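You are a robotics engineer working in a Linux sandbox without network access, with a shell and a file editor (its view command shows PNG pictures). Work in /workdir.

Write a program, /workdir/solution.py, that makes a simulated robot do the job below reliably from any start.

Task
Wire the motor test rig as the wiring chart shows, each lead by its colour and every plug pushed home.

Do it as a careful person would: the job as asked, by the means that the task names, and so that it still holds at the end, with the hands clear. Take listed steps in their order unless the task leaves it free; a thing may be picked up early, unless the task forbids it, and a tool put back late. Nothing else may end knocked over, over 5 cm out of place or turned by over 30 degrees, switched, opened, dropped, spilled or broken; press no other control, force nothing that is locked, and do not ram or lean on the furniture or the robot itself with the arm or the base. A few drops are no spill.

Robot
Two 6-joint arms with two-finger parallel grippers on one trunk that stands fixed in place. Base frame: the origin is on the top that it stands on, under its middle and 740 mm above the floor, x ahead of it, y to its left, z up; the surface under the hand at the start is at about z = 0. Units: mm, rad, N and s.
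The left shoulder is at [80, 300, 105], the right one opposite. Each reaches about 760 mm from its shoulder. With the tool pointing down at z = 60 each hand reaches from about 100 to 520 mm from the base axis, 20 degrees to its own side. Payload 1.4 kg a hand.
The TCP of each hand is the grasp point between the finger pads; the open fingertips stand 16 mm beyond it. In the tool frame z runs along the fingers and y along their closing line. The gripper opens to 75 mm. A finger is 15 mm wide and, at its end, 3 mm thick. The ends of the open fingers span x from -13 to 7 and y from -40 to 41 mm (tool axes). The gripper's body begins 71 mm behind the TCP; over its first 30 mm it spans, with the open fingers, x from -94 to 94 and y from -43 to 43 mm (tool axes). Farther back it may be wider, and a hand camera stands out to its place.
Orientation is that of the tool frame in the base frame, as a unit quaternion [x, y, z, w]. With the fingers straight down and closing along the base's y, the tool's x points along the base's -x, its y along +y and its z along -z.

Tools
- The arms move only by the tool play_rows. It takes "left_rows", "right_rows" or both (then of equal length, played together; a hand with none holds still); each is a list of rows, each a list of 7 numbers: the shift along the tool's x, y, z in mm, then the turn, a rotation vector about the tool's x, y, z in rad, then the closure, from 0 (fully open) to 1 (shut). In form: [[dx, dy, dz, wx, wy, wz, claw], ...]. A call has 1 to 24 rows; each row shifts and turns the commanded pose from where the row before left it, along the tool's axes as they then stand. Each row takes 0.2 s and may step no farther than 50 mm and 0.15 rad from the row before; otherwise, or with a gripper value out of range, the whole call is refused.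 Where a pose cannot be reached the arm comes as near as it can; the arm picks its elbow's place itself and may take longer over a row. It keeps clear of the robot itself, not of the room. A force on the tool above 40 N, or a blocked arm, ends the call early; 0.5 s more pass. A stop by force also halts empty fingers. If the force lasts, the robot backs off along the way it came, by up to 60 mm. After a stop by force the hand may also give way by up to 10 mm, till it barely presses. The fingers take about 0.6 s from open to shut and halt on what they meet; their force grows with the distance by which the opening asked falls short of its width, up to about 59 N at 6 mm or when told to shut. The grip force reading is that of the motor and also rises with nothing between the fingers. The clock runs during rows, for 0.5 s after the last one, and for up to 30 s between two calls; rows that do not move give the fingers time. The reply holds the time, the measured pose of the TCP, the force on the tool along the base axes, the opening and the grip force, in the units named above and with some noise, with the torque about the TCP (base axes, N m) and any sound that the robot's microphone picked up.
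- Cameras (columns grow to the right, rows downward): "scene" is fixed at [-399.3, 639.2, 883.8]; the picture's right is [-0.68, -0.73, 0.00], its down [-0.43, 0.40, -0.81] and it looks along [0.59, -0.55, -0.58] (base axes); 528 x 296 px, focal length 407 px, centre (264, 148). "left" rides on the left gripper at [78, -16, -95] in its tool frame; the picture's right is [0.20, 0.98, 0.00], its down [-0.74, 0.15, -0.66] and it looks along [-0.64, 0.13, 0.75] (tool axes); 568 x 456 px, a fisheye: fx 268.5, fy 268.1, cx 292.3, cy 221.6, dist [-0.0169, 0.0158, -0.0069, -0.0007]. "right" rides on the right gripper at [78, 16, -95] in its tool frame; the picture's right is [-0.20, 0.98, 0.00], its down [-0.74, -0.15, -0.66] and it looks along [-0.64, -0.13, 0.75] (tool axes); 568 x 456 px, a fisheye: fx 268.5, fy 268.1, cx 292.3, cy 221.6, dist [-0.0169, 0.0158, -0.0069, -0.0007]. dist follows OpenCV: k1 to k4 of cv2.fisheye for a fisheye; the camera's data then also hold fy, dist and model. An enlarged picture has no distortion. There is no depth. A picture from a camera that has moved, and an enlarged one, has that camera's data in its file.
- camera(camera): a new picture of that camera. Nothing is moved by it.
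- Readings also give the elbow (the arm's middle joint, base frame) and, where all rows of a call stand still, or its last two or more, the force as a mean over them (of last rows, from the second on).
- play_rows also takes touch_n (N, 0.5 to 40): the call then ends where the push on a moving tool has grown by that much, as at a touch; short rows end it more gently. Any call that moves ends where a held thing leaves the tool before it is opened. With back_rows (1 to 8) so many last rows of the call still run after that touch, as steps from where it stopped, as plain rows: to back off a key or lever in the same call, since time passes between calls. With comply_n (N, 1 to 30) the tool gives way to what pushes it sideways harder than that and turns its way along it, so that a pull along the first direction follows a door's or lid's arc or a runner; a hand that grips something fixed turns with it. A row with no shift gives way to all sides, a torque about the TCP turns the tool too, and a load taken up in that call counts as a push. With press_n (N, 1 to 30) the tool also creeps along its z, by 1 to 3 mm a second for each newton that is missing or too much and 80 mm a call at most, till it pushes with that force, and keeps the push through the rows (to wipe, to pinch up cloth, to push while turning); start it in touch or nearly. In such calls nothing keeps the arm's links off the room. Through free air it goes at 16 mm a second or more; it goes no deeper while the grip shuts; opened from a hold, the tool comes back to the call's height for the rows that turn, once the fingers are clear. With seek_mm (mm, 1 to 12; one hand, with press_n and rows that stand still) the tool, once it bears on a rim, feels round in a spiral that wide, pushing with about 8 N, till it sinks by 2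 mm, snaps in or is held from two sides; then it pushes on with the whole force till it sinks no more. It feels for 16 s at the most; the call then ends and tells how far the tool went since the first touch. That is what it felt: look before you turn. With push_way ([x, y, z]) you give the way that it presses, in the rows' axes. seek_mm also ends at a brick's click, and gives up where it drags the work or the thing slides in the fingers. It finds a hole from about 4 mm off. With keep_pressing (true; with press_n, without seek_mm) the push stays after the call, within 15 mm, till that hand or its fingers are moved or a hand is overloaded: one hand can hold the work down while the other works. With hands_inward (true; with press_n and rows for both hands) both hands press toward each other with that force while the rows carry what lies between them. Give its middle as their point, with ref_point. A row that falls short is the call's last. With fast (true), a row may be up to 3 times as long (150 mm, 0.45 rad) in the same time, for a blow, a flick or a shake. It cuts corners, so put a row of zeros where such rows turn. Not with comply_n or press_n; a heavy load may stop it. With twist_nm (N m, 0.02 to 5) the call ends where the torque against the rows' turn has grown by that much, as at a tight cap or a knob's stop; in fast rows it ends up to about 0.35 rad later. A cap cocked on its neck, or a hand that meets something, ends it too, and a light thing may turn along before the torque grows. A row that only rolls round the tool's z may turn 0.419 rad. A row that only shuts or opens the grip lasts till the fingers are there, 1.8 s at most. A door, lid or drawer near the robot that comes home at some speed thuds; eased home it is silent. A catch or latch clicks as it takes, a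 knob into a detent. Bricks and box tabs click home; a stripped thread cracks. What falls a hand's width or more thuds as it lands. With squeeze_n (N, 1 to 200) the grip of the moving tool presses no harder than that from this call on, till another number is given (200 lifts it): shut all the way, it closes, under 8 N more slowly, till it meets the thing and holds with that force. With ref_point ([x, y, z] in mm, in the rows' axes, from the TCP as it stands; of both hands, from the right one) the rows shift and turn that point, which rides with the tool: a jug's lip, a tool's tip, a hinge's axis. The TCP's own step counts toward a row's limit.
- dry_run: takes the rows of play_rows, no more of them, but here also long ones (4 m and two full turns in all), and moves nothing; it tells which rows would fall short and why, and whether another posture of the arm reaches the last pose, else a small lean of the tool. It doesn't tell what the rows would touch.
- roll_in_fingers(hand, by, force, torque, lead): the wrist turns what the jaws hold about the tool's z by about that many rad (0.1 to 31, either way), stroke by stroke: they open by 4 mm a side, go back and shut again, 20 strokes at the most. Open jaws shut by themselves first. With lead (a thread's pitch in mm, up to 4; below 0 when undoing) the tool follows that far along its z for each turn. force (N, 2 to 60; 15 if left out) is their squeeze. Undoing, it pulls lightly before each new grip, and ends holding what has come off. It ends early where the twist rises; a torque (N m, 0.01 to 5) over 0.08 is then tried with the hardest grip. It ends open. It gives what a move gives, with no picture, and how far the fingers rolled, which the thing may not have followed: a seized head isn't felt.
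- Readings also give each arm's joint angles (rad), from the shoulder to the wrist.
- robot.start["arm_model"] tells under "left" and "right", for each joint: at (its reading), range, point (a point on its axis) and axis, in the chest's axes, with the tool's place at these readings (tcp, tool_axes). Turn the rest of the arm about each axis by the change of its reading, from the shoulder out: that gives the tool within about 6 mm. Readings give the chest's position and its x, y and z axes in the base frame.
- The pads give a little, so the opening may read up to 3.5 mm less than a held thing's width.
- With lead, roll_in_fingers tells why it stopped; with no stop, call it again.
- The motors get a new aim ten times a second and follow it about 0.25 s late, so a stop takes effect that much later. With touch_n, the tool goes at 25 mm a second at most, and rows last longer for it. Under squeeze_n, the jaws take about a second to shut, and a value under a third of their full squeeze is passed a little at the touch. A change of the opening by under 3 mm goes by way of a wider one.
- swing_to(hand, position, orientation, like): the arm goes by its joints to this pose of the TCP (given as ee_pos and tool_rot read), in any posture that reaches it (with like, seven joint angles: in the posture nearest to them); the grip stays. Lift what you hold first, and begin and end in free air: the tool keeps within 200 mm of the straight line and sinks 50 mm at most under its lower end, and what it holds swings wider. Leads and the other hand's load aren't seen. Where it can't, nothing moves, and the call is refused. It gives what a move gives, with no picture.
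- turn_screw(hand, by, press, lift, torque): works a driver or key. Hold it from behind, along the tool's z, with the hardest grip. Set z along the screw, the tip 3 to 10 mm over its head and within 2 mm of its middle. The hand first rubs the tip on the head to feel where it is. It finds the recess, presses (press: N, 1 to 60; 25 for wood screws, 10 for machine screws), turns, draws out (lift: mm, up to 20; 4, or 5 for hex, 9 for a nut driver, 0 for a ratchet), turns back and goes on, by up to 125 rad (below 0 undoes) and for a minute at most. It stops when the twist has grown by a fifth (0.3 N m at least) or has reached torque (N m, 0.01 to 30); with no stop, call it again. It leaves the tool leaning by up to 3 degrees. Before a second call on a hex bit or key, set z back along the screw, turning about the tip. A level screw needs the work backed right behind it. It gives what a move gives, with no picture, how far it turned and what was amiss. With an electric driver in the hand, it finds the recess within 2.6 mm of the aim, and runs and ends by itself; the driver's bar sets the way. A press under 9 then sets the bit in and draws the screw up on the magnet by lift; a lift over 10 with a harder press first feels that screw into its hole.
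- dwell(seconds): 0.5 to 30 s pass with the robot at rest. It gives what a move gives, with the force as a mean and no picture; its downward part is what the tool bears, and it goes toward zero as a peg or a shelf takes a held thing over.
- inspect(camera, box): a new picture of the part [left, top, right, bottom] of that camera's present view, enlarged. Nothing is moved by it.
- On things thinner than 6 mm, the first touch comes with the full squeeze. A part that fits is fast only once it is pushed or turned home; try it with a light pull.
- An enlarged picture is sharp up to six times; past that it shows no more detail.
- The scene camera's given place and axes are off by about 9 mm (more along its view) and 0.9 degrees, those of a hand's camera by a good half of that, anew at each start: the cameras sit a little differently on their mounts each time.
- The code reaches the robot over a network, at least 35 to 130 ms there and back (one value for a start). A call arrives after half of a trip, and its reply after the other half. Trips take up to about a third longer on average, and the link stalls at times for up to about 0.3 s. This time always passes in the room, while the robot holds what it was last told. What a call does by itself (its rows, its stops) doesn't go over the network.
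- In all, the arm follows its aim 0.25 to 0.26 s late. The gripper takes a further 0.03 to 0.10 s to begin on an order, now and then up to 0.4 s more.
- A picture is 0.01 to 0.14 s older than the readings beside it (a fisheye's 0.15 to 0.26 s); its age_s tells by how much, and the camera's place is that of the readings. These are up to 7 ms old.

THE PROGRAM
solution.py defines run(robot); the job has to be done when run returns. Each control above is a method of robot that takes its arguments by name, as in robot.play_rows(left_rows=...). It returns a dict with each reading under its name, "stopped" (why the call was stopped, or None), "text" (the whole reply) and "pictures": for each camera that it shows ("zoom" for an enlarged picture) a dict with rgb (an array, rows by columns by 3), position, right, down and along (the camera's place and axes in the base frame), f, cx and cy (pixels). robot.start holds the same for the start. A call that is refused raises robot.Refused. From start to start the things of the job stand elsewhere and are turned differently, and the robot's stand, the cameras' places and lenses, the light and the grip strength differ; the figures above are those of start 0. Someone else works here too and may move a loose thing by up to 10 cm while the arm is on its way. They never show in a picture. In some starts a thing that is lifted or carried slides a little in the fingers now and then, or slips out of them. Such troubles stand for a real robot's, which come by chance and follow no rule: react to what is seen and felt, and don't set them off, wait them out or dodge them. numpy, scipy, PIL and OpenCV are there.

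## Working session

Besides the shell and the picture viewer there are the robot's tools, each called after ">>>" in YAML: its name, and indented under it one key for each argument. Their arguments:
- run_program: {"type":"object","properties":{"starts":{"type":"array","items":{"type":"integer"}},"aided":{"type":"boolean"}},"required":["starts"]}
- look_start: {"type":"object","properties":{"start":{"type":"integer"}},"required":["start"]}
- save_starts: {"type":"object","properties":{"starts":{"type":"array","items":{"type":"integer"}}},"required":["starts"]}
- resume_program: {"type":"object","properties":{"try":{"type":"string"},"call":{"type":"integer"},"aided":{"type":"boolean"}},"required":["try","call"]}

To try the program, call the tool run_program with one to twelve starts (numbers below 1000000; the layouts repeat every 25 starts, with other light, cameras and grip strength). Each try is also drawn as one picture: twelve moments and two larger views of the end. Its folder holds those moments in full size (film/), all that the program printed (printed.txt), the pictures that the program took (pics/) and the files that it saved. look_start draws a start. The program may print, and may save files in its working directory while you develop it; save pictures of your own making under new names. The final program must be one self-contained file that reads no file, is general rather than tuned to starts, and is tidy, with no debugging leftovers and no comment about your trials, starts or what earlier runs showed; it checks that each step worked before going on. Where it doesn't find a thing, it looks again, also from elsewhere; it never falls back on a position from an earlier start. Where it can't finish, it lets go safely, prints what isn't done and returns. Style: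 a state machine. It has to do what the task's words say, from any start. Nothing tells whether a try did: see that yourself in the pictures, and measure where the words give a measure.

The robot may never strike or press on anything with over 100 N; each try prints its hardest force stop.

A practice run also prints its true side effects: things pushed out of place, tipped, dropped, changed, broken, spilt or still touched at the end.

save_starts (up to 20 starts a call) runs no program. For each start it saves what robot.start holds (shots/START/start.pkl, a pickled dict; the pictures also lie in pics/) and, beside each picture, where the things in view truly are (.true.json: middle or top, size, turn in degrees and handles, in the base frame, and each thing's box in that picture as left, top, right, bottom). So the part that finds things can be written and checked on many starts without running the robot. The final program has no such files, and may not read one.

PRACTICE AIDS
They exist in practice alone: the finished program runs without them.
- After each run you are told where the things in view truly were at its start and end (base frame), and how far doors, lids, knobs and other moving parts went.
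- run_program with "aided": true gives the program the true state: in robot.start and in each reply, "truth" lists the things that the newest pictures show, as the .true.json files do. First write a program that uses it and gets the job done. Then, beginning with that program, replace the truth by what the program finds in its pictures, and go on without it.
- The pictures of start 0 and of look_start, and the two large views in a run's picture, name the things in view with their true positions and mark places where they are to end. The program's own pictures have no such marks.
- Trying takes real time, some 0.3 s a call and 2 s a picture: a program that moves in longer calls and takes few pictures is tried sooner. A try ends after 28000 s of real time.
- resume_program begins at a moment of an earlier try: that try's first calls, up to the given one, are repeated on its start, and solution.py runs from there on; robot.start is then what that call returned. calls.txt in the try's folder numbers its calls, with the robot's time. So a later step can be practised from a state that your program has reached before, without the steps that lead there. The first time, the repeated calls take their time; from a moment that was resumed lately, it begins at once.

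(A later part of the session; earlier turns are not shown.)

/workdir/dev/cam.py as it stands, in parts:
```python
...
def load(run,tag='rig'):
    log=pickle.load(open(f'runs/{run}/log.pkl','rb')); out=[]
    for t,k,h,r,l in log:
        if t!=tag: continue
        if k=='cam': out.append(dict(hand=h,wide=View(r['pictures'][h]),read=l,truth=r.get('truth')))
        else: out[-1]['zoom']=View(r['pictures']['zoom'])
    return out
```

```bash
cd /workdir && cat dev/att.py; echo ------; cat tmp/lib.py; echo ------; cat tmp/p.py; echo -----; cat dev/rec.py; echo ----; cat tmp/ed.py; ls runs | tail -30; ls runs/015_start0 | head
```

```text
# one line per attempt
import sys,re
for run in sys.argv[1:]:
    print('==',run); cur=None
    def flush():
        global cur
        if cur: print(cur['head'],cur.get('hover',''),cur.get('way',''),cur.get('past',''),' '.join(cur['st']),cur.get('res',''),cur.get('stop',''))
        cur=None
    for l in open(f'/workdir/runs/{run}/notes.txt'):
        w=l.split()
        if len(w)<4 or not w[0].isdigit(): continue
        if w[3]=='EXC': print('EXC',w[0])
        if w[3]=='STATE':
            if w[4]=='approach':
                flush(); j=''.join(x[0] if k==0 else x for k,x in enumerate(l.split('STOP')[0].split()[6:])); cur=dict(head=f"{w[0]:>4} {w[2]} {w[5][:3]} {j:4}",st=[])
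            elif w[4] in('look_again','choose'): flush()
            elif w[4] in('search','inspect','survey'): flush(); print('    ',w[0],w[4]) if int(w[0])>30 else 0
            elif cur and w[4] not in('grasp','lift','carry','check_grip','line_up'): cur['st'].append(w[4])
        if not cur and w[3]=='seated': print('       ',' '.join(w[4:]))
        if not cur: continue
        if 'STOP' in l and 'stop' not in cur: cur['stop']='STOP@'+w[0]+' '+l.split('STOP')[1].split(':')[1][-28:].strip()[:40]
        num=[float(x) for x in re.findall(r'-?\d+\.?\d*(?:e-?\d+)?',' '.join(w[4:]).split('STOP')[0])]
        if w[3]=='hover': cur['hover']=f"({num[0]:.0f},{num[1]:.0f},{num[2]:.0f}) h{num[3]:.0f} s{num[4]:.0f} {num[6]:.1f}"
        if w[3]=='way': cur['way']=f"w{num[0]:.0f}{'' if w[5]=='True' else 'cable'}{'' if w[6]=='True' else '*'}@{num[1]:.0f}"
        if w[3]=='past' and num[3]>0: cur['past']=f"out{num[3]:.0f}"
        if w[3]=='shut': cur['st'].append(f"W{num[3]:.1f}")
        if w[3]=='spot': cur['st'].append(f"->({num[1]:.0f},{num[2]:.0f})")
        if w[3]=='in' and num[6]<0.62: cur['st'].append('nofit')
        if w[3]=='seated': num=num[-4:]; cur['res']=f"gap{-num[0]:.1f} {num[2]:.1f}"
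    flush()
------
import pickle,time,sys,os,json
from PIL import Image
src=''.join(open(f'/workdir/src/{n}.py').read() for n in ('a_geom','b_rig','c_plug','d_model') if os.path.exists(f'/workdir/src/{n}.py')); exec(src)
np.set_printoptions(suppress=True,linewidth=200,precision=2)
def survey(run):
    log=[l for l in pickle.load(open(f'runs/{run}/log.pkl','rb')) if l[0]=='rig']
    st=pickle.load(open(f"shots/{run.split('start')[1]}/start.pkl",'rb')); M={}; out=[]
    for h in HANDS:
        read=Pose(st[h+'_ee_pos'],Rotation.from_quat(st[h+'_tool_rot']).as_matrix())
        m=M[h]=HandModel(Chain(st['arm_model'][h],st['chest position']),read.inv()*View(st['pictures'][h]).as_read); m.ok=False
        L=[(log[i],log[i+1]) for i in range(0,len(log),2) if log[i][2]==h][::-1]; L[0],L[1]=L[1],L[0]
        for rep in range(2):
          for (t,k,_,r,l),z in L:
            v=View(r['pictures'][h]); q=np.array(l[h+'_joint angles'])[m.chain.joints]; read=v.as_read*m.nominal_seat.inv()
            n=m.follow(v,q,afresh=not m.ok); m.ok=True
            v.tool=m.tool(read,q); v.camera=v.tool*m.seat(); v.n=n; v.hand=h; v.rgb=r['pictures'][h]['rgb']; v.read=read; v.q=q
            v.zoom=View(z[3]['pictures']['zoom']); v.zoom.camera=v.camera; v.zoom.tool=v.tool; v.zoom.rgb=z[3]['pictures']['zoom']['rgb']
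            if rep: out.append(v)
    return M,out
def ray(v,u):
    m=(np.asarray(u,float)-v.centre)/v.focal
    if v.dist is None: return unit(np.r_[m,1])
    d=np.linalg.norm(m); th=d
    for _ in range(6): th=d/np.polyval([*v.dist[::-1],1],th**2)
    return np.r_[m*np.sin(th)/d,np.cos(th)]
def draw_plug(im,v,cam,plug,colour,col=(255,0,255),S=1):
    sh=shape_of(colour); ic=cam.inv()*plug; pts=outline(sh,ic.inv().p)[0]
    for u in v.pixel(ic(np.r_[pts,[[sh.pin,0,0]]])): cv2.circle(im,tuple(int(round(x)) for x in (u+.5)*S-.5),1,col,-1)
def calls(run):
    f=open(f'/workdir/runs/{run}/calls.pkl','rb'); start=pickle.load(f); out=[]
    pics=sorted(p for p in os.listdir(f'/workdir/runs/{run}/pics') if p.endswith('.png') and not p.startswith('000'))
    pics.sort(key=lambda p:int(p.split('_')[0]))
    while True:
        try: c=pickle.load(f)
        except EOFError: break
        if not isinstance(c[2],str):
            for k,p in c[2]['pictures'].items(): p['file']=f'/workdir/runs/{run}/pics/'+pics.pop(0)
        out.append(c)
    return start,out
def pic(p): return dict(p,rgb=np.array(Image.open(p['file']).convert('RGB')))
def load_views(f='tmp/Vall.pkl'):
    Vs=[]
    for d in pickle.load(open(f,'rb')):
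        v=View.__new__(View); v.__dict__=d; z=View.__new__(View); z.__dict__=d['zoom']; v.zoom=z; Vs.append(v)
    return Vs
def looks(run):
    """[(call, View)] with camera poses as the program had them"""
    st,C=calls(run); f=open(f'/workdir/runs/{run}/looks.pkl','rb'); out=[]
    while True:
        try: n,hand,p,R,tp,tR,wood,fit,width,state=pickle.load(f)
        except EOFError: break
        out.append(dict(n=n,hand=hand,camera=Pose(p,R),tool=Pose(tp,tR),wood=wood,fit=fit,width=width,state=state,pic=list(C[n-1][2]['pictures'].values())[0],wide=list(C[n-1-(C[n-1][0]=='inspect')][2]['pictures'].values())[0]))
    return out
def view_of(l,key='pic'):
    p=pic(l[key]); v=View(p); v.rgb=p['rgb']; v.camera=l['camera']; v.tool=l['tool']; v.wood=l['wood']
    seat=(l['tool'].inv()*l['camera']).inv()
    v=v.without([seat(x) for x in hand_parts(l['width'])],2.0 if v.dist is not None else .5); w=l['wood']; find_colours(v,w if w is not None else table_tint(v)); return v
exec(open('/workdir/src/e_arm.py').read())
def mosaic(vs,x0=0,x1=-380,y0=130,y1=-760,res=1.0,z=3):
    xs,ys=np.arange(x0,x1,-res),np.arange(y0,y1,-res); T=np.stack(np.broadcast_arrays(xs[:,None],ys[None],z),-1)
    best=np.zeros(T.shape[:2]); out=np.zeros(T.shape,np.uint8)
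    for v in vs:
        u=v.pixel(v.camera.inv()(T)); w=sample(v.clear,u)*unit(v.camera.p-T)[...,2]; m=w>best; best[m]=w[m]; out[m]=sample(v.rgb,u)[m]
    return out

RGB=dict(red=(255,0,0),orange=(255,140,0),yellow=(255,255,0),green=(0,200,0),blue=(60,100,255),black=(0,0,0))
def draw_scene(sc,y0,plugs=(),lines=(),W=640,S=1.0,photo=True):
    """top view: photo mosaic | cloud, brightness by height"""
    m=mosaic(sc.views,x0=0,x1=-350,y0=y0,y1=y0-W,res=1/S).copy(); im=np.full_like(m,150)
    P=lambda p:(int((y0-p[1])*S),int(-p[0]*S))
    pts=sorted(((p[2],c,p) for c,cl in sc.clouds.items() for p in cl),key=lambda t:t[0])
    for z,c,p in pts:
        k=min(1,max(0,(z-8)/70)); cv2.circle(im,P(p),max(1,int(S)),tuple(float(a*(1-k)+255*k) for a in RGB[c]),-1)
    for c,pl in plugs:
        for t in (m,im): cv2.line(t,P(pl(-26*X)),P(pl.p),(255,0,255),1); cv2.circle(t,P(pl.p),2,(255,255,255),-1)
    for ln in lines: cv2.polylines(im,[np.array([P(p) for p in ln],np.int32)],False,(255,255,255),1)
    return m,im
------
exec(open('/workdir/tmp/lib.py').read())
exec(open('/workdir/src/f_plan.py').read()); exec(open('/workdir/src/g_job.py').read())
import cProfile,pstats,resource,re
def note(job,*a): pass
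class Rb: pass
run=sys.argv[1]; n=int(sys.argv[2])
st,C=calls(run); rb=Rb(); rb.start=st; J=Job(rb); L=looks(run)
for arm in J.arms: arm.model.state=[l for l in L if l['hand']==arm.hand and l['n']<n+40][-1]['state']; arm.steer=lambda *a,**k:True
N=[l.split() for l in open(f'runs/{run}/notes.txt')]
o=[w for w in N if w[3]=='over' and int(w[0])<=n][-1]; yc=float(o[4])
J.seated={' '.join(w[6:8]) for w in N if w[3:5]==['STATE','release'] and int(w[0])<n}
pr=cProfile.Profile(); J.arm=J.arms[0]
vs=[view_of(l) for l in [l for l in L if l['n']<=int(o[0])][-3:]]
pr.enable()
sc=Scene(vs,(-345,yc-300,2),(3,yc+300,95)); J.scenes.append(sc); J.note_leads(sc)
print(resource.getrusage(0).ru_maxrss//1000,'MB')
print(J.choose().__name__,J.plug.colour,J.jack,J.plug.pose.p)
h=[w for w in N if w[3]=='hover' and int(w[0])>=n][0]; pr.disable()
v2=[view_of(l) for l in [l for l in L if l['n']<=int(h[0])][-2:]]
pr.enable()
plug=J.plug; pose,share=settle(vs+v2,plug.colour,plug.pose)
near = Scene(vs+v2, np.r_[plug.middle[:2] - 85, 2], np.r_[np.minimum(plug.middle[:2] + 85, (3, 200)), 95])
close=Plug(plug.colour,pose,near); way=way_to_grasp(J.arm,close,J.jack,J.seated,near); pr.disable()
print(way.cost,way_out(close,way.tool,surroundings(close,near,J.seated)))
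for c,cl in near.clouds.items():
    q=pose.inv()(cl); m=(abs(q[:,1])<8)&(q[:,2]>6)&(q[:,0]>-20)&(q[:,0]<16); print(c,len(cl),m.sum(),q[m].round()[::max(1,m.sum()//6)].tolist())
pstats.Stats(pr).sort_stats('cumtime').print_stats(16)
print(resource.getrusage(0).ru_maxrss//1000,'MB')
-----


# ---- development only: record every call
import pickle as _pickle, time as _time
np.set_printoptions(suppress=True, linewidth=220, precision=2)
class _Recorder:
    def __init__(s, robot):
        s._r = robot; s.start = robot.start; s.Refused = robot.Refused; s.calls = []; s.f = open('calls.pkl', 'wb')
        _pickle.dump(robot.start, s.f)
    def __getattr__(s, name):
        def call(**kw):
            try: r = getattr(s._r, name)(**kw)
            except s.Refused as e:
                _pickle.dump((name, kw, str(e)), s.f); s.calls.append(name); raise
            s.calls.append(name)
            slim = dict(r, pictures={k: {a: b for a, b in p.items() if a != 'rgb'} for k, p in r.get('pictures', {}).items()})
            _pickle.dump((name, kw, slim), s.f); s.f.flush()
            return r
        return call
_run = run
def run(robot):
    _run(robot if type(robot).__name__ == 'Replay' else _Recorder(robot))
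def note(job, *a):
    arm = job.arm or job.arms[0]
    t = max(x.reply['t'] for x in job.arms)
    print(len(getattr(arm.robot, 'calls', ())), f'{t:.0f}s', arm.hand[0], *a, ('STOP ' + str(arm.reply['stopped'])[:90]) if arm.reply.get('stopped') else '', flush=True, file=_notes)
_look = Arm.look
def _logged_look(self, *a, **k):
    vs = _look(self, *a, **k); v = vs[-1]; tool = v.camera * self.model.seat().inv()
    if type(self.robot).__name__ != 'Replay':
        with open('looks.pkl', 'ab') as f:
            _pickle.dump((len(self.robot.calls), self.hand, v.camera.p, v.camera.R, tool.p, tool.R, self.table, v.fitting, self.width, self.model.state.copy()), f)
    return vs
Arm.look = _logged_look
_notes = open('notes.txt', 'a')
----
def edit(name,*pairs):
    fn=f'/workdir/src/{name}.py'; s=open(fn).read()
    for p in pairs:
        if len(p)==2:
            assert s.count(p[0])==1,(name,p[0],s.count(p[0])); s=s.replace(*p)
        else:
            a=s.index(p[0]); b=s.index(p[1],a) if p[1] else len(s); s=s[:a]+p[2]+s[b:]
    open(fn,'w').write(s)
013_start18
013_start19
013_start20
013_start21
013_start22
013_start23
014_start0
014_start1
014_start10
014_start11
014_start2
014_start3
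014_start4
014_start5
014_start6
014_start7
014_start8
014_start9
015_start0
015_start1
015_start10
015_start11
015_start2
015_start3
015_start4
015_start5
015_start6
015_start7
015_start8
015_start9
calls.pkl
calls.txt
film
film.png
looks.pkl
notes.txt
pics
printed.txt
solution.py
```

```bash
cd /workdir && python3 dev/att.py 015_start0 015_start1 015_start3 015_start5 015_start9 2>&1 | cut -c1-220
```

```text
== 015_start0
  51 r ora N    (-88,-266,6) h14 s0 0.9 w0*@-19  W10.9 set_down ->(-130,-360) let_go  
  84 l red c+   (-38,-168,6) h-18 s0 0.9 w0@-20  W9.9 push release gap-0.1 0.7 
 124 l red s+   (-18,-110,6) h-15 s-1 0.9 w0@-20  W9.9 push release gap-0.2 0.7 
 168 l bla s-   (-100,34,6) h27 s0 0.7 w4@-17  W9.9 push release gap-0.2 0.7 
 215 r blu cB   (-73,-354,6) h-23 s-1 0.9 w0@-20  W9.9 push release gap-0.1 0.8 
 255 r yel cA   (-78,-603,6) h-6 s-1 0.9 w0@-20  W9.9 push release gap-0.1 0.7 
 305 r yel m1   (-157,-599,6) h-64 s-1 0.8 w0@-20  W9.9 push release gap-0.1 0.7 
 343 r gre m2   (-49,-530,6) h-22 s0 0.9 w0@-20  W9.9 push release gap-0.2 0.7 
 384 r gre cC   (-9,-498,6) h-33 s0 0.9 w1@-20  W9.7 push release gap0.1 0.7 
 427 r blu m3   (-11,-410,6) h14 s0 0.5 w7@-20 out39 W0.0 let_go  
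EXC 453
EXC 463
EXC 473
EXC 483
== 015_start1
  45 r yel cA   (-13,-551,6) h-2 s0 0.9 w1@-20  W9.9 push release gap-0.2 0.7 
  91 r yel m1   (-34,-601,6) h-40 s0 0.9 w1@-20  W9.9 push release gap-0.1 0.7 
 142 l bla N    (-85,16,6) h-7 s0 0.9 w0*@-20  W9.9 set_down ->(-80,40) let_go  
 166 l red s+   (-57,-83,6) h18 s0 0.9 w0@-20  W9.9 push release gap-0.3 0.8 
 212 r ora N    (-53,-295,6) h-39 s1 0.9 w0*@-19  W11.1 set_down ->(-55,-330) let_go  
 236 r ora N    (-17,-244,6) h2 s0 0.9 w1*@-19  W11.1 set_down ->(-55,-160) let_go  
 260 r ora cIN  (-63,-320,6) h-35 s0 0.9 w1@-19  W10.9 push push release gap0.6 0.8 STOP@291 ed pose is now the measured
 325 l red c+   (-91,-131,6) h-70 s-1 0.9 w0@-20  W10.4 push release gap1.1 0.2 
EXC 377
 383 l ora tOUT (-43,-136,6) h22 s-1 0.9 w0@-19  W11.1 push release gap-0.1 0.8 
 422 l bla s-   (-80,40,6) h0 s0 0.8 w1@-20  W9.9 push release gap-0.5 0.8 
 464 r bla c-   (-38,-61,5) h12 s0 0.8 w0@-20  W9.9 push release gap-0.3 0.8 
 504 r blu m3   (-93,-412,8) h18 s1 0.2     
 516 r blu m3   (-91,-412,8) h16 s0 0.2     
 528 r gre m2   (-57,-421,7) h3 s-9 0.9 w9@-12  W10.4 push release gap-0.3 0.7 
 570 r gre cC   (-93,-417,6) h80 s-1 0.9 w1@-20 out31 W9.9 push release gap0.1 0.7 
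 609 r blu m3   (-77,-393,6) h16 s-1 0.9 w2@-20 out39 W9.9 push release gap-0.3 0.8 
 649 r blu cB   (-113,-381,6) h67 s-1 0.9 w0@-20  W9.9 push release gap-0.1 0.7 
     680 search
        controller + [-0.25 0. ] 0.67 83
     689 survey
     693 survey
     713 survey
     717 survey
     722 survey
     726 survey
== 015_start3
  51 r gre m2   (-55,-433,6) h2 s-1 0.9 w0@-20  W10.0 push release gap-0.2 0.7 
  88 r gre cC   (-87,-403,6) h55 s0 0.9 w0@-20  W10.0 push release gap0.1 0.7 
 127 r red c+   (-82,-167,6) h3 s-1 0.9 w0@-20  W10.0 push release gap-0.1 0.7 
 167 l red s+   (-83,-105,6) h27 s0 0.9 w0@-20  W10.0 push release gap-0.2 0.8 
 205 l bla s-   (-18,-47,6) h4 s0 0.9 w0@-20  W10.0 push release gap-0.5 0.8 
 243 l bla N    (-15,-107,5) h4 s0 0.7 w0*@-20  W10.0 set_down ->(-55,-170) let_go  
 267 l ora tOUT (-92,-242,6) h-10 s0 0.9 w1@-19 out24 W11.1 push release gap0.1 0.8 
 304 l blu N    (-17,-239,6) h-2 s0 0.9 w3*@-20 out27 W10.0 set_down ->(-55,-70) let_go  
 328 l ora cIN  (-104,-254,6) h-56 s0 0.9 w0@-19  W11.1 push release gap-0.1 0.8 
 367 l bla c-   (-53,-179,6) h-21 s0 0.7 w0@-20  W10.0 push release gap0.1 0.8 
 418 r yel m1   (-134,-627,8) h-10 s-1 0.9 w0@-20  W10.0 push release gap0.1 0.7 
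 457 r yel cA   (-112,-508,6) h46 s-1 0.9 w0@-20  W10.0 push release gap-0.1 0.7 
 499 l blu N    (-113,-82,5) h27 s-17 0.9 w0*@-18 out26 W10.0 set_down put_back let_go  
 521 l blu cB   (-112,-77,5) h28 s-17 0.9 w2@-18 out17 W10.0 push release gap-0.9 0.7 
 577 r blu m3   (-20,-317,9) h5 s-2 0.9 w13cable*@-41 out55 W1.1 set_down ->(-55,-510) put_back let_go  
 601 r blu m3   (-37,-494,5) h-73 s-36 0.0     
 613 r blu m3   (-53,-474,27) h-67 s-39 0.9 w14@-14  W10.0 push push let_go  STOP@668 e commanded pose is now the
 686 r blu m3   (-124,-627,15) h-125 s17 0.9 w8*@-21  W10.0 set_down ->(-55,-650) let_go  
     710 survey
     714 survey
     719 survey
     724 survey
     729 survey
     736 survey
== 015_start5
  51 r gre cC   (-64,-488,6) h10 s0 0.9 w0@-20  W9.8 push release gap-0.1 0.7 
  95 r yel cA   (-84,-594,8) h4 s-1 0.9 w0@-20  W9.8 push release gap-0.1 0.7 
 138 r yel m1   (-105,-616,6) h-64 s0 0.9 w0@-20  W9.8 push release gap0.1 0.7 
 177 r gre m2   (-52,-554,6) h-26 s0 0.9 w2@-20 out37 W9.8 push release gap-0.2 0.7 
 217 r red c+   (-110,-194,6) h-20 s-2 0.8 w0@-20  W9.8 push release gap0.1 0.7 
 257 l ora tOUT (-55,-249,6) h-29 s0 0.9 w0@-19  W11.0 push release gap0.1 0.8 
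 296 l ora cIN  (-110,-269,6) h-60 s0 0.9 w0@-19 out13 W10.9 push push release gap0.2 0.9 STOP@328 d pose is now the measured
 356 l bla c-   (-146,-76,6) h-36 s0 0.8 w0@-20  W13.9 push release gap-0.7 0.8 STOP@370 limit at 40 N (the readings
 406 l bla s-   (-115,-23,6) h67 s-1 0.9 w0@-20  W9.8 push release gap-0.2 0.8 
 447 l red s+   (-87,-128,6) h30 s0 0.9 w4@-20 out39 W9.8 push push release gap-0.8 0.8 STOP@482 d pose is now the measured
 520 r blu m3   (-46,-395,6) h7 s-1 0.8 w8@-20 out40 W9.8 push push push release gap-0.2 0.8 STOP@594 ed pose is now the measured
 629 r blu cB   (-77,-482,6) h85 s-1 0.9 w4@-17  W9.8 push release gap-0.3 0.7 
     666 search
        supply + [0.35 0. ] 0.74 51
     681 survey
     709 survey
     728 survey
     756 survey
     775 survey
     794 survey
     813 survey
     832 survey
== 015_start9
  45 r blu m3   (-37,-414,6) h1 s-1 0.9 w0@-20  W9.9 push release gap-0.1 0.8 
  84 r blu cB   (-64,-379,6) h49 s-1 0.9 w0@-20  W9.9 push release gap-0.1 0.8 
 128 l ora tOUT (-68,-239,6) h8 s1 0.9 w0@-19  W11.0 push release gap0.1 0.8 
 168 l ora cIN  (-97,-261,6) h-52 s0 0.8 w2@-19  W11.0 push release gap0.1 0.8 
 207 l bla c-   (-58,-46,5) h0 s0 0.9 w0@-20  W9.9 push release gap-0.7 0.8 
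 255 r yel cA   (-54,-548,6) h0 s-1 0.9 w0@-20  W9.9 push push release gap0.6 0.8 
 321 l bla s-   (-79,-12,6) h58 s0 0.8 w0@-20  W9.9 push release gap-0.1 0.8 
 360 l red c+   (-47,-148,6) h14 s0 0.9 w0@-20  W9.9 push release gap-0.2 0.8 
 404 l red s+   (-49,-79,6) h22 s0 0.9 w0@-20  W9.9 push release gap-0.5 0.7 
 450 r yel m1   (-8,-647,6) h-49 s0 0.9 w14cable*@-80 out61 W1.1 set_down ->(-55,-540) let_go  
 474 r gre m2   (-84,-511,6) h7 s-1 0.9 w0@-20  W9.9 push release gap-0.2 0.7 
 512 r gre cC   (-91,-437,6) h36 s0 0.9 w8@-20 out39 W9.9 push release gap-0.1 0.7 
 552 r yel m1   (-13,-595,7) h3 s-9 0.9 w21cable*@-50 out69 W0.0 let_go  
 574 r yel m1   (-13,-604,7) h-3 s-7 0.9 w19cable*@-40 out52 W0.0 let_go  
 596 r yel m1   (-14,-609,6) h-9 s-12 0.8 w17*@-4 out23 W0.0 let_go  
 618 r yel m1   (-13,-608,6) h-13 s-15 0.9 w21cable*@-49 out69 W0.0 let_go  
 640 r yel m1   (-17,-611,6) h-13 s-11 0.9 w12@-12 out30 W0.0 let_go  
 662 r yel m1   (-16,-610,6) h-16 s-13 0.9 w14*@-8 out28 W0.0 let_go  
 684 r yel m1   (-16,-611,6) h-16 s-9 0.9 w18cable*@-69 out88 W2.6 set_down ->(-55,-540) let_go  
```

```bash
cd /workdir && cat tmp/lag.py; echo; cat tmp/second.py; python3 tmp/second.py 2>&1 | tail -80
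```

```text
exec(open('/workdir/tmp/lib.py').read())
run=sys.argv[1]; lo,hi=map(int,sys.argv[2:4]); st,C=calls(run)
P=lambda r,h:Pose(r[h+'_ee_pos'],Rotation.from_quat(r[h+'_tool_rot']).as_matrix())
cmd={h:P(st,h) for h in HANDS}
for i,(n,kw,r) in enumerate(C):
    if n!='play_rows' or isinstance(r,str): continue
    h='left' if 'left_rows' in kw else 'right'
    for row in kw[h+'_rows']: cmd[h]=cmd[h]*Pose(row[:3],turn(row[3:6]))
    lag=P(r,h).minus(cmd[h])
    if lo<=i+1<=hi:
        extra=[l[:150] for l in r['text'].splitlines() if not l.startswith(('t:','left_','right_','chest','left joints','right joints','stops so'))]
        print(i+1,h[0],len(kw[h+'_rows']),'cmd',np.round(cmd[h].p),'lag',np.round(lag*(1,1,1,57,57,57)),np.round(r[h+'_joint angles'],1)[[0,1,3,4,5,6]],extra)
    if r['stopped'] or 'out of reach' in r['text']: cmd[h]=P(r,h)

import re,glob,pickle,sys,numpy as np
J={"supply +":0,"supply -":40,"tester OUT":127.5,"controller IN":218,"controller +":266,"controller -":306,"controller A":372,"controller B":412,"controller C":452,"motor 1":570,"motor 2":610,"motor 3":650}
rows=[]
for f in sorted(glob.glob('runs/01[45]_start*/notes.txt')):
    seen={}; done={}; pend=None; hover=None
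    for l in open(f):
        w=l.split()
        if len(w)<5 or not w[0].isdigit(): continue
        if w[3]=='seen':
            hits=[tuple(map(float,m)) for m in re.findall(r'\((\d\.\d+), array\(\[ *(-?\d+)\., *(-?\d+)\., *(-?\d+)\.\]\), (-?\d+), (-?\d+)\)',l)]
            hits=[h for h in hits if h[0]>0.5]
            if pend and pend[0]==w[4] and hits:
                rows.append((f.split('/')[1],*pend,hits[0][1:])); pend=None
            if hits: seen[w[4]]=hits
        if w[3]=='hover': hover=[float(x) for x in re.findall(r'-?\d+\.?\d*',' '.join(w[4:]))][:4]
        if w[3:5]==['STATE','approach']: pend=None
        if w[3:5]==['STATE','release']:
            c=w[5]; j=' '.join(w[6:8])
            if c not in done and len(seen.get(c,[]))>=2:
                o=max(seen[c][:2],key=lambda h:np.hypot(h[1]-hover[0],h[2]-hover[1]))
                pend=(c,j,hover,o[1:])
            done[c]=1
pickle.dump(rows,open('tmp/second.pkl','wb'))
for r,c,j,h,o,a in sorted(rows,key=lambda r:(r[2],r[3][0])):
    print(r[2:].replace('_start',':'),c[:3],j[0]+j[-2:],f"1st({h[0]:.0f},{h[1]:.0f},h{h[3]:.0f}) d({-h[0]:.0f},{-J[j]-h[1]:.0f}) 2nd({o[0]:.0f},{o[1]:.0f},h{o[3]:.0f}) -> ({a[0]:.0f},{a[1]:.0f},h{a[3]:.0f}) d({a[0]-o[0]:.0f},{a[1]-o[1]:.0f},{a[3]-o[3]:.0f})")
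4:0 blu c B 1st(-77,-351,h-22) d(77,-61) 2nd(-86,-410,h-19) -> (-27,-423,h15) d(59,-13,34)
5:0 blu c B 1st(-73,-354,h-23) d(73,-58) 2nd(-86,-410,h-19) -> (-27,-407,h28) d(59,3,47)
4:2 blu c B 1st(-38,-361,h-6) d(38,-51) 2nd(-57,-496,h-25) -> (-58,-495,h-14) d(-1,1,11)
5:4 blu c B 1st(-25,-334,h21) d(25,-78) 2nd(-55,-521,h-6) -> (-55,-523,h-8) d(0,-2,-2)
4:7 blu c B 1st(-18,-315,h-20) d(18,-97) 2nd(-42,-371,h-16) -> (-43,-362,h51) d(-1,9,67)
5:7 blu c B 1st(-17,-316,h-21) d(17,-96) 2nd(-42,-371,h-16) -> (-40,-363,h49) d(2,8,65)
5:8 gre c C 1st(-120,-441,h-16) d(120,-11) 2nd(-141,-499,h-23) -> (-109,-565,h-52) d(32,-66,-29)
4:8 gre c C 1st(-120,-441,h-16) d(120,-11) 2nd(-141,-498,h-23) -> (-136,-547,h-63) d(5,-49,-40)
4:9 gre c C 1st(-92,-452,h8) d(92,-0) 2nd(-84,-511,h8) -> (-74,-534,h-32) d(10,-23,-40)
4:1 gre c C 1st(-85,-478,h9) d(85,26) 2nd(-87,-526,h16) -> (-80,-537,h5) d(7,-11,-11)
4:2 gre c C 1st(-70,-473,h-12) d(70,21) 2nd(-82,-532,h-12) -> (-81,-538,h-27) d(1,-6,-15)
5:2 gre c C 1st(-70,-472,h-11) d(70,20) 2nd(-82,-532,h-12) -> (-81,-538,h-27) d(1,-6,-15)
5:5 gre c C 1st(-64,-488,h10) d(64,36) 2nd(-54,-547,h10) -> (-53,-552,h-19) d(1,-5,-29)
4:5 gre c C 1st(-64,-488,h10) d(64,36) 2nd(-54,-547,h11) -> (-53,-552,h-18) d(1,-5,-29)
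4:10 gre c C 1st(-56,-439,h-15) d(56,-13) 2nd(-72,-497,h-15) -> (-47,-518,h-15) d(25,-21,0)
5:10 gre c C 1st(-56,-439,h-15) d(56,-13) 2nd(-72,-498,h-16) -> (-48,-520,h-16) d(24,-22,0)
4:6 gre c C 1st(-42,-454,h0) d(42,2) 2nd(-42,-514,h0) -> (-39,-515,h7) d(3,-1,7)
5:6 gre c C 1st(-42,-454,h0) d(42,2) 2nd(-42,-515,h0) -> (-42,-515,h0) d(0,0,0)
4:11 gre c C 1st(-35,-467,h-12) d(35,15) 2nd(-47,-526,h-12) -> (-47,-527,h-11) d(0,-1,1)
5:11 gre c C 1st(-23,-475,h-30) d(23,23) 2nd(-46,-529,h-24) -> (-49,-527,h-21) d(-3,2,3)
4:7 ora cIN 1st(-127,-275,h-57) d(127,57) 2nd(-56,-100,h2) -> (-62,-105,h19) d(-6,-5,17)
4:9 ora cIN 1st(-102,-247,h-20) d(102,29) 2nd(-92,-210,h22) -> (-116,-149,h117) d(-24,61,95)
4:5 ora cIN 1st(-84,-301,h-44) d(84,83) 2nd(-53,-131,h3) -> (-48,-128,h22) d(5,3,19)
4:10 ora cIN 1st(-77,-266,h-35) d(77,48) 2nd(-58,-131,h1) -> (-54,-125,h25) d(4,6,24)
4:8 ora cIN 1st(-72,-260,h-20) d(72,42) 2nd(-60,-171,h-1) -> (-37,-153,h12) d(23,18,13)
5:1 ora cIN 1st(-63,-320,h-35) d(63,102) 2nd(-56,-159,h14) -> (-43,-137,h21) d(13,22,7)
5:3 yel m 1 1st(-134,-627,h-10) d(134,57) 2nd(-123,-568,h-10) -> (-113,-508,h46) d(10,60,56)
4:3 yel m 1 1st(-134,-627,h-10) d(134,57) 2nd(-124,-568,h-10) -> (-31,-541,h-8) d(93,27,2)
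4:11 yel m 1 1st(-97,-595,h-56) d(97,25) 2nd(-55,-338,h11) -> (-61,-338,h33) d(-6,0,22)
5:4 gre m 2 1st(-137,-509,h-36) d(137,-101) 2nd(-101,-460,h-36) -> (-97,-450,h50) d(4,10,86)
5:9 gre m 2 1st(-84,-511,h7) d(84,-99) 2nd(-92,-452,h6) -> (-91,-438,h36) d(1,14,30)
5:1 gre m 2 1st(-57,-421,h3) d(57,-189) 2nd(-134,-428,h-154) -> (-92,-418,h79) d(42,10,233)
5:3 gre m 2 1st(-55,-433,h2) d(55,-177) 2nd(-57,-372,h2) -> (-87,-404,h55) d(-30,-32,53)
4:3 gre m 2 1st(-55,-433,h2) d(55,-177) 2nd(-57,-372,h2) -> (-74,-392,h55) d(-17,-20,53)
5:0 gre m 2 1st(-49,-530,h-22) d(49,-80) 2nd(-40,-491,h-32) -> (-9,-498,h-33) d(31,-7,-1)
4:7 gre m 2 1st(-20,-510,h-2) d(20,-100) 2nd(-17,-449,h1) -> (-18,-448,h19) d(-1,1,18)
5:7 gre m 2 1st(-20,-510,h-2) d(20,-100) 2nd(-17,-449,h1) -> (-19,-449,h18) d(-2,0,17)
5:10 blu m 3 1st(-94,-391,h-1) d(94,-259) 2nd(-93,-331,h-1) -> (-127,-365,h68) d(-34,-34,69)
5:11 blu m 3 1st(-94,-410,h-11) d(94,-240) 2nd(-81,-351,h-10) -> (-112,-310,h89) d(-31,41,99)
5:1 blu m 3 1st(-77,-393,h16) d(77,-257) 2nd(-95,-358,h15) -> (-114,-382,h66) d(-19,-24,51)
4:1 blu m 3 1st(-76,-414,h22) d(76,-236) 2nd(-96,-357,h24) -> (-101,-356,h58) d(-5,1,34)
4:5 blu m 3 1st(-46,-394,h7) d(46,-256) 2nd(-53,-334,h7) -> (-48,-381,h51) d(5,-47,44)
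5:5 blu m 3 1st(-46,-395,h7) d(46,-255) 2nd(-53,-335,h7) -> (-78,-483,h86) d(-25,-148,79)
5:9 blu m 3 1st(-37,-414,h1) d(37,-236) 2nd(-38,-353,h1) -> (-64,-379,h49) d(-26,-26,48)
4:9 blu m 3 1st(-37,-414,h1) d(37,-236) 2nd(-38,-354,h1) -> (-52,-364,h55) d(-14,-10,54)
5:8 blu m 3 1st(-24,-386,h12) d(24,-264) 2nd(-34,-326,h12) -> (-64,-356,h55) d(-30,-30,43)
4:8 blu m 3 1st(-24,-386,h12) d(24,-264) 2nd(-34,-326,h12) -> (-59,-354,h57) d(-25,-28,45)
5:6 blu m 3 1st(-14,-395,h16) d(14,-255) 2nd(-30,-338,h16) -> (-18,-450,h9) d(12,-112,-7)
5:4 red s + 1st(-116,-115,h-4) d(116,115) 2nd(-120,-175,h-4) -> (-121,-175,h-3) d(-1,0,1)
5:1 red s + 1st(-57,-83,h18) d(57,83) 2nd(-59,-146,h-18) -> (-92,-131,h-70) d(-33,15,-52)
4:1 red s + 1st(-57,-83,h18) d(57,83) 2nd(-59,-146,h-18) -> (-97,-133,h-72) d(-38,13,-54)
4:10 red s + 1st(-35,-94,h8) d(35,94) 2nd(-27,-154,h8) -> (-26,-156,h-17) d(1,-2,-25)
4:10 bla s - 1st(-117,-49,h-25) d(117,9) 2nd(-124,-81,h-14) -> (-122,-82,h-2) d(2,-1,12)
4:1 bla s - 1st(-107,43,h0) d(107,-83) 2nd(-91,-42,h4) -> (-40,-62,h11) d(51,-20,7)
5:0 bla s - 1st(-100,34,h27) d(100,-74) 2nd(-90,-69,h32) -> (-98,-37,h-126) d(-8,32,-158)
4:0 bla s - 1st(-100,35,h25) d(100,-75) 2nd(-94,-54,h42) -> (-77,-85,h28) d(17,-31,-14)
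4:2 bla s - 1st(-86,29,h-7) d(86,-69) 2nd(-95,-29,h-6) -> (-31,-26,h33) d(64,3,39)
5:2 bla s - 1st(-86,29,h-7) d(86,-69) 2nd(-94,-29,h-4) -> (-29,-10,h44) d(65,19,48)
5:1 bla s - 1st(-80,40,h0) d(80,-80) 2nd(-93,-44,h-6) -> (-38,-61,h12) d(55,-17,18)
4:6 bla s - 1st(-77,-3,h9) d(77,-37) 2nd(-86,-71,h-1) -> (-53,-95,h-10) d(33,-24,-9)
5:7 bla s - 1st(-51,-2,h19) d(51,-38) 2nd(-30,-60,h16) -> (-33,-58,h26) d(-3,2,10)
4:7 bla s - 1st(-51,-3,h19) d(51,-37) 2nd(-30,-60,h16) -> (-31,-59,h23) d(-1,1,7)
5:4 bla s - 1st(-24,30,h32) d(24,-70) 2nd(-126,-251,h-44) -> (-128,-250,h-49) d(-2,1,-5)
5:11 bla s - 1st(-22,-34,h10) d(22,-6) 2nd(-10,-93,h9) -> (-12,-89,h27) d(-2,4,18)
4:3 bla s - 1st(-18,-47,h5) d(18,7) 2nd(-11,-107,h4) -> (-10,-105,h6) d(1,2,2)
5:3 bla s - 1st(-18,-47,h4) d(18,7) 2nd(-12,-107,h2) -> (-13,-105,h6) d(-1,2,4)
5:6 ora tUT 1st(-140,-135,h58) d(140,7) 2nd(-77,-230,h10) -> (-50,-247,h-22) d(27,-17,-32)
5:8 ora tUT 1st(-120,-203,h24) d(120,76) 2nd(-128,-343,h-11) -> (-137,-284,h-74) d(-9,59,-63)
4:2 ora tUT 1st(-108,-251,h13) d(108,123) 2nd(-130,-369,h-15) -> (-137,-302,h-78) d(-7,67,-63)
5:2 ora tUT 1st(-106,-251,h12) d(106,124) 2nd(-129,-363,h-12) -> (-151,-334,h-82) d(-22,29,-70)
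5:7 ora tUT 1st(-98,-241,h4) d(98,113) 2nd(-90,-300,h5) -> (-107,-291,h-37) d(-17,9,-42)
5:3 ora tUT 1st(-92,-242,h-10) d(92,115) 2nd(-104,-302,h-11) -> (-103,-299,h-68) d(1,3,-57)
5:9 ora tUT 1st(-68,-239,h8) d(68,112) 2nd(-61,-300,h7) -> (-97,-262,h-53) d(-36,38,-60)
4:3 ora tUT 1st(-60,-114,h25) d(60,-13) 2nd(-104,-302,h-13) -> (-102,-299,h-65) d(2,3,-52)
4:1 ora tUT 1st(-59,-169,h2) d(59,42) 2nd(-53,-221,h3) -> (-28,-232,h-20) d(25,-11,-23)
5:10 ora tUT 1st(-58,-225,h-5) d(58,98) 2nd(-64,-286,h-6) -> (-97,-256,h-52) d(-33,30,-46)
4:0 ora tUT 1st(-57,-131,h1) d(57,4) 2nd(-137,-296,h-59) -> (-134,-291,h-75) d(3,5,-16)
5:5 ora tUT 1st(-55,-249,h-29) d(55,122) 2nd(-86,-301,h-30) -> (-110,-269,h-60) d(-24,32,-30)
5:4 ora tUT 1st(-45,-230,h-4) d(45,102) 2nd(-113,-328,h14) -> (-94,-256,h-50) d(19,72,-64)
5:11 ora tUT 1st(-29,-239,h-10) d(29,111) 2nd(-38,-299,h-11) -> (-38,-296,h-41) d(0,3,-30)
```

```bash
cd /workdir && python3 - <<'E'
import pickle
st=pickle.load(open('shots/0/start.pkl','rb'))
print(st['arm_model']['left']['range'])
E
sed -n 1,60p runs/015_start4/notes.txt | cut -c1-230
```

```text
[[-2.58309, 3.01942], [-1.53589, 2.05949], [0.0, 0.0], [0.03491, 3.05433], [-1.53589, 1.53589], [0.03491, 3.10669], [-2.05949, 2.05949]]
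0 0s l STATE survey None None 
10 10s r right [337, 269, 271, 132, 187] [440.7 198.6  -0. ] [4.25 4.27 1.68] 
10 10s r STATE survey None None 
23 23s l left [235, 183, 184, 161, 150] [438.24 196.45   0.01] [-2.71  2.58 -0.58] 
23 23s l STATE survey None None 
36 37s l left [204, 174, 186, 146, 144] [437.02 193.63  -0.  ] [-2.38  2.67  1.92] 
36 37s l STATE overview None None 
46 50s r over -320 [315, 225, 288] 
46 50s r seen red [(0.94, array([-117., -116.,    8.]), -4, 0), (0.91, array([-120., -175.,    6.]), -4, -1)] 
46 50s r seen black [(0.83, array([-46., -30.,   6.]), -23, 0), (0.34, array([-87., -23.,  16.]), 167, 19), (0.34, array([-106.,  -66.,   51.]), 8, -20)] 
46 50s r seen orange [(0.88, array([ -46., -230.,    6.]), -5, 0), (0.87, array([ -51., -290.,    6.]), -5, 0)] 
46 50s r seen yellow [(0.93, array([ -75., -579.,    8.]), -1, 2), (0.77, array([ -82., -633.,   11.]), 16, 12)] 
46 50s r seen blue [(0.93, array([ -27., -340.,    6.]), -18, 0), (0.89, array([ -46., -397.,    6.]), -19, -1)] 
46 50s r seen green [(0.93, array([-101., -460.,    6.]), -36, -1), (0.86, array([-136., -509.,    6.]), -35, -1)] 
46 50s r STATE overview None None 
55 66s l over -120 [244, 205, 247] 
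55 66s l seen red [(0.95, array([-117., -115.,    7.]), -4, -1), (0.93, array([-120., -175.,    6.]), -4, -1)] 
55 66s l seen black [(0.76, array([-46., -30.,   6.]), -23, 0), (0.73, array([-21.,  24.,   6.]), -21, 0), (0.31, array([-80., -27.,  15.]), 179, 17)] 
55 66s l seen orange [(0.86, array([ -46., -231.,    6.]), -5, 0), (0.82, array([ -51., -291.,    6.]), -5, 0)] 
55 66s l seen blue [(0.91, array([ -27., -340.,    6.]), -19, 0), (0.89, array([ -46., -397.,    6.]), -19, 0)] 
55 66s l STATE overview None None 
64 81s r over -530 [240, 301, 212] 
64 81s r seen black [(0.22, array([-219., -833.,   48.]), -5, 3), (0.21, array([-218., -828.,   50.]), -17, -15)] 
64 81s r seen orange [(0.82, array([ -46., -230.,    6.]), -5, 0), (0.82, array([ -51., -290.,    6.]), -7, 0)] 
64 81s r seen yellow [(0.94, array([ -77., -640.,    6.]), -3, -1), (0.92, array([ -73., -580.,    6.]), -4, -1)] 
64 81s r seen blue [(0.93, array([ -46., -396.,    6.]), -19, 0), (0.93, array([ -26., -339.,    6.]), -18, 0)] 
64 81s r seen green [(0.96, array([-137., -509.,    7.]), -36, 0), (0.93, array([-101., -460.,    6.]), -36, -1)] 
64 81s r STATE choose None None 
64 81s r options [('m 2', 'gre', array([-137., -509.]), 3.0), ('tUT', 'ora', array([ -46., -230.]), 4.6), ('c C', 'gre', array([-101., -460.]), 4.7), ('c A', 'yel', array([ -73., -580.]), 9.6), ('c +', 'red', array([-120., -175.])
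64 81s r   way green motor 2 right 0.2 True True 3.1 
64 81s r STATE approach green motor 2 
69 87s r hover [-137.21 -508.51    7.5 ] -36 -1 0.99 0.95 104 124 [-0.03 -0.03  0.11] 
69 87s r way 0.0 True True [-19.75   0.    -4.7 ] 
69 87s r STATE grasp green motor 2 
69 87s r past [0. 0. 0.] out 0 
74 92s r low [-0.53 -0.11 -0.17] 0.71 35 110 err [ 0.16  1.14 -1.7 ] 
76 95s r shut err [0.92 1.35 0.17] 9.8 
76 95s r STATE lift green motor 2 
77 98s r STATE carry green motor 2 
78 101s r STATE check_grip green motor 2 
80 101s r in hand [0.  0.  0.5 0.  0.  0. ] 0.81 9.8 
80 101s r STATE line_up green motor 2 
83 104s r miss [ 5.5   1.21 -1.83] [-0.04  0.28  0.1 ] 
86 105s r miss [-0.26  1.09  0.93] [-0.07  0.24  0.11] 
87 107s r miss [0.61 0.35 1.08] [ 0.22 -0.01 -0.04] 
88 108s r miss [-0.84  0.35 -0.68] [ 0.22 -0.23 -0.05] 
88 108s r STATE push green motor 2 
89 109s r push 2 short 13.4 [13.42 -0.54  0.57 -0.21 -0.48 -0.17] [-4.4, 0.8, 0.8] False 
90 110s r push 4 short 13.1 [13.1  -0.33  0.49 -0.53 -0.12  0.09] [-5.8, 0.4, 2.3] False 
91 112s r push 7 short 8.7 [ 8.68 -0.2  -0.95 -0.14  0.84 -0.03] [-0.6, -1.1, -0.7] False 
92 114s r push 10 short 3.9 [ 3.91 -0.29 -1.41 -0.16  0.58  0.08] [-8.9, 0.9, -0.4] False 
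93 116s r push 13 short 0 [-1.68 -0.56 -1.91 -0.09  0.94 -0.14] [-10.0, -0.8, 2.3] True 
94 117s r pushed [-2.86 -0.46 -2.31 -0.31  0.83 -0.21] [-17.7, -0.9, 1.7] True 
95 122s r STATE release green motor 2 
100 126s r seated motor 2 [-0.1  0. ] 0.67 178 
100 126s r STATE look_again green motor 2 
100 126s r STATE overview green motor 2 
106 132s r over -519.3716343187103 [231, 262, 193] 
106 132s r seen black [(0.23, array([-218., -822.,   54.]), -21, -11)] 
106 132s r seen orange [(0.86, array([ -51., -290.,    6.]), -6, 0), (0.8, array([ -46., -231.,    6.]), -6, 0)] 
```

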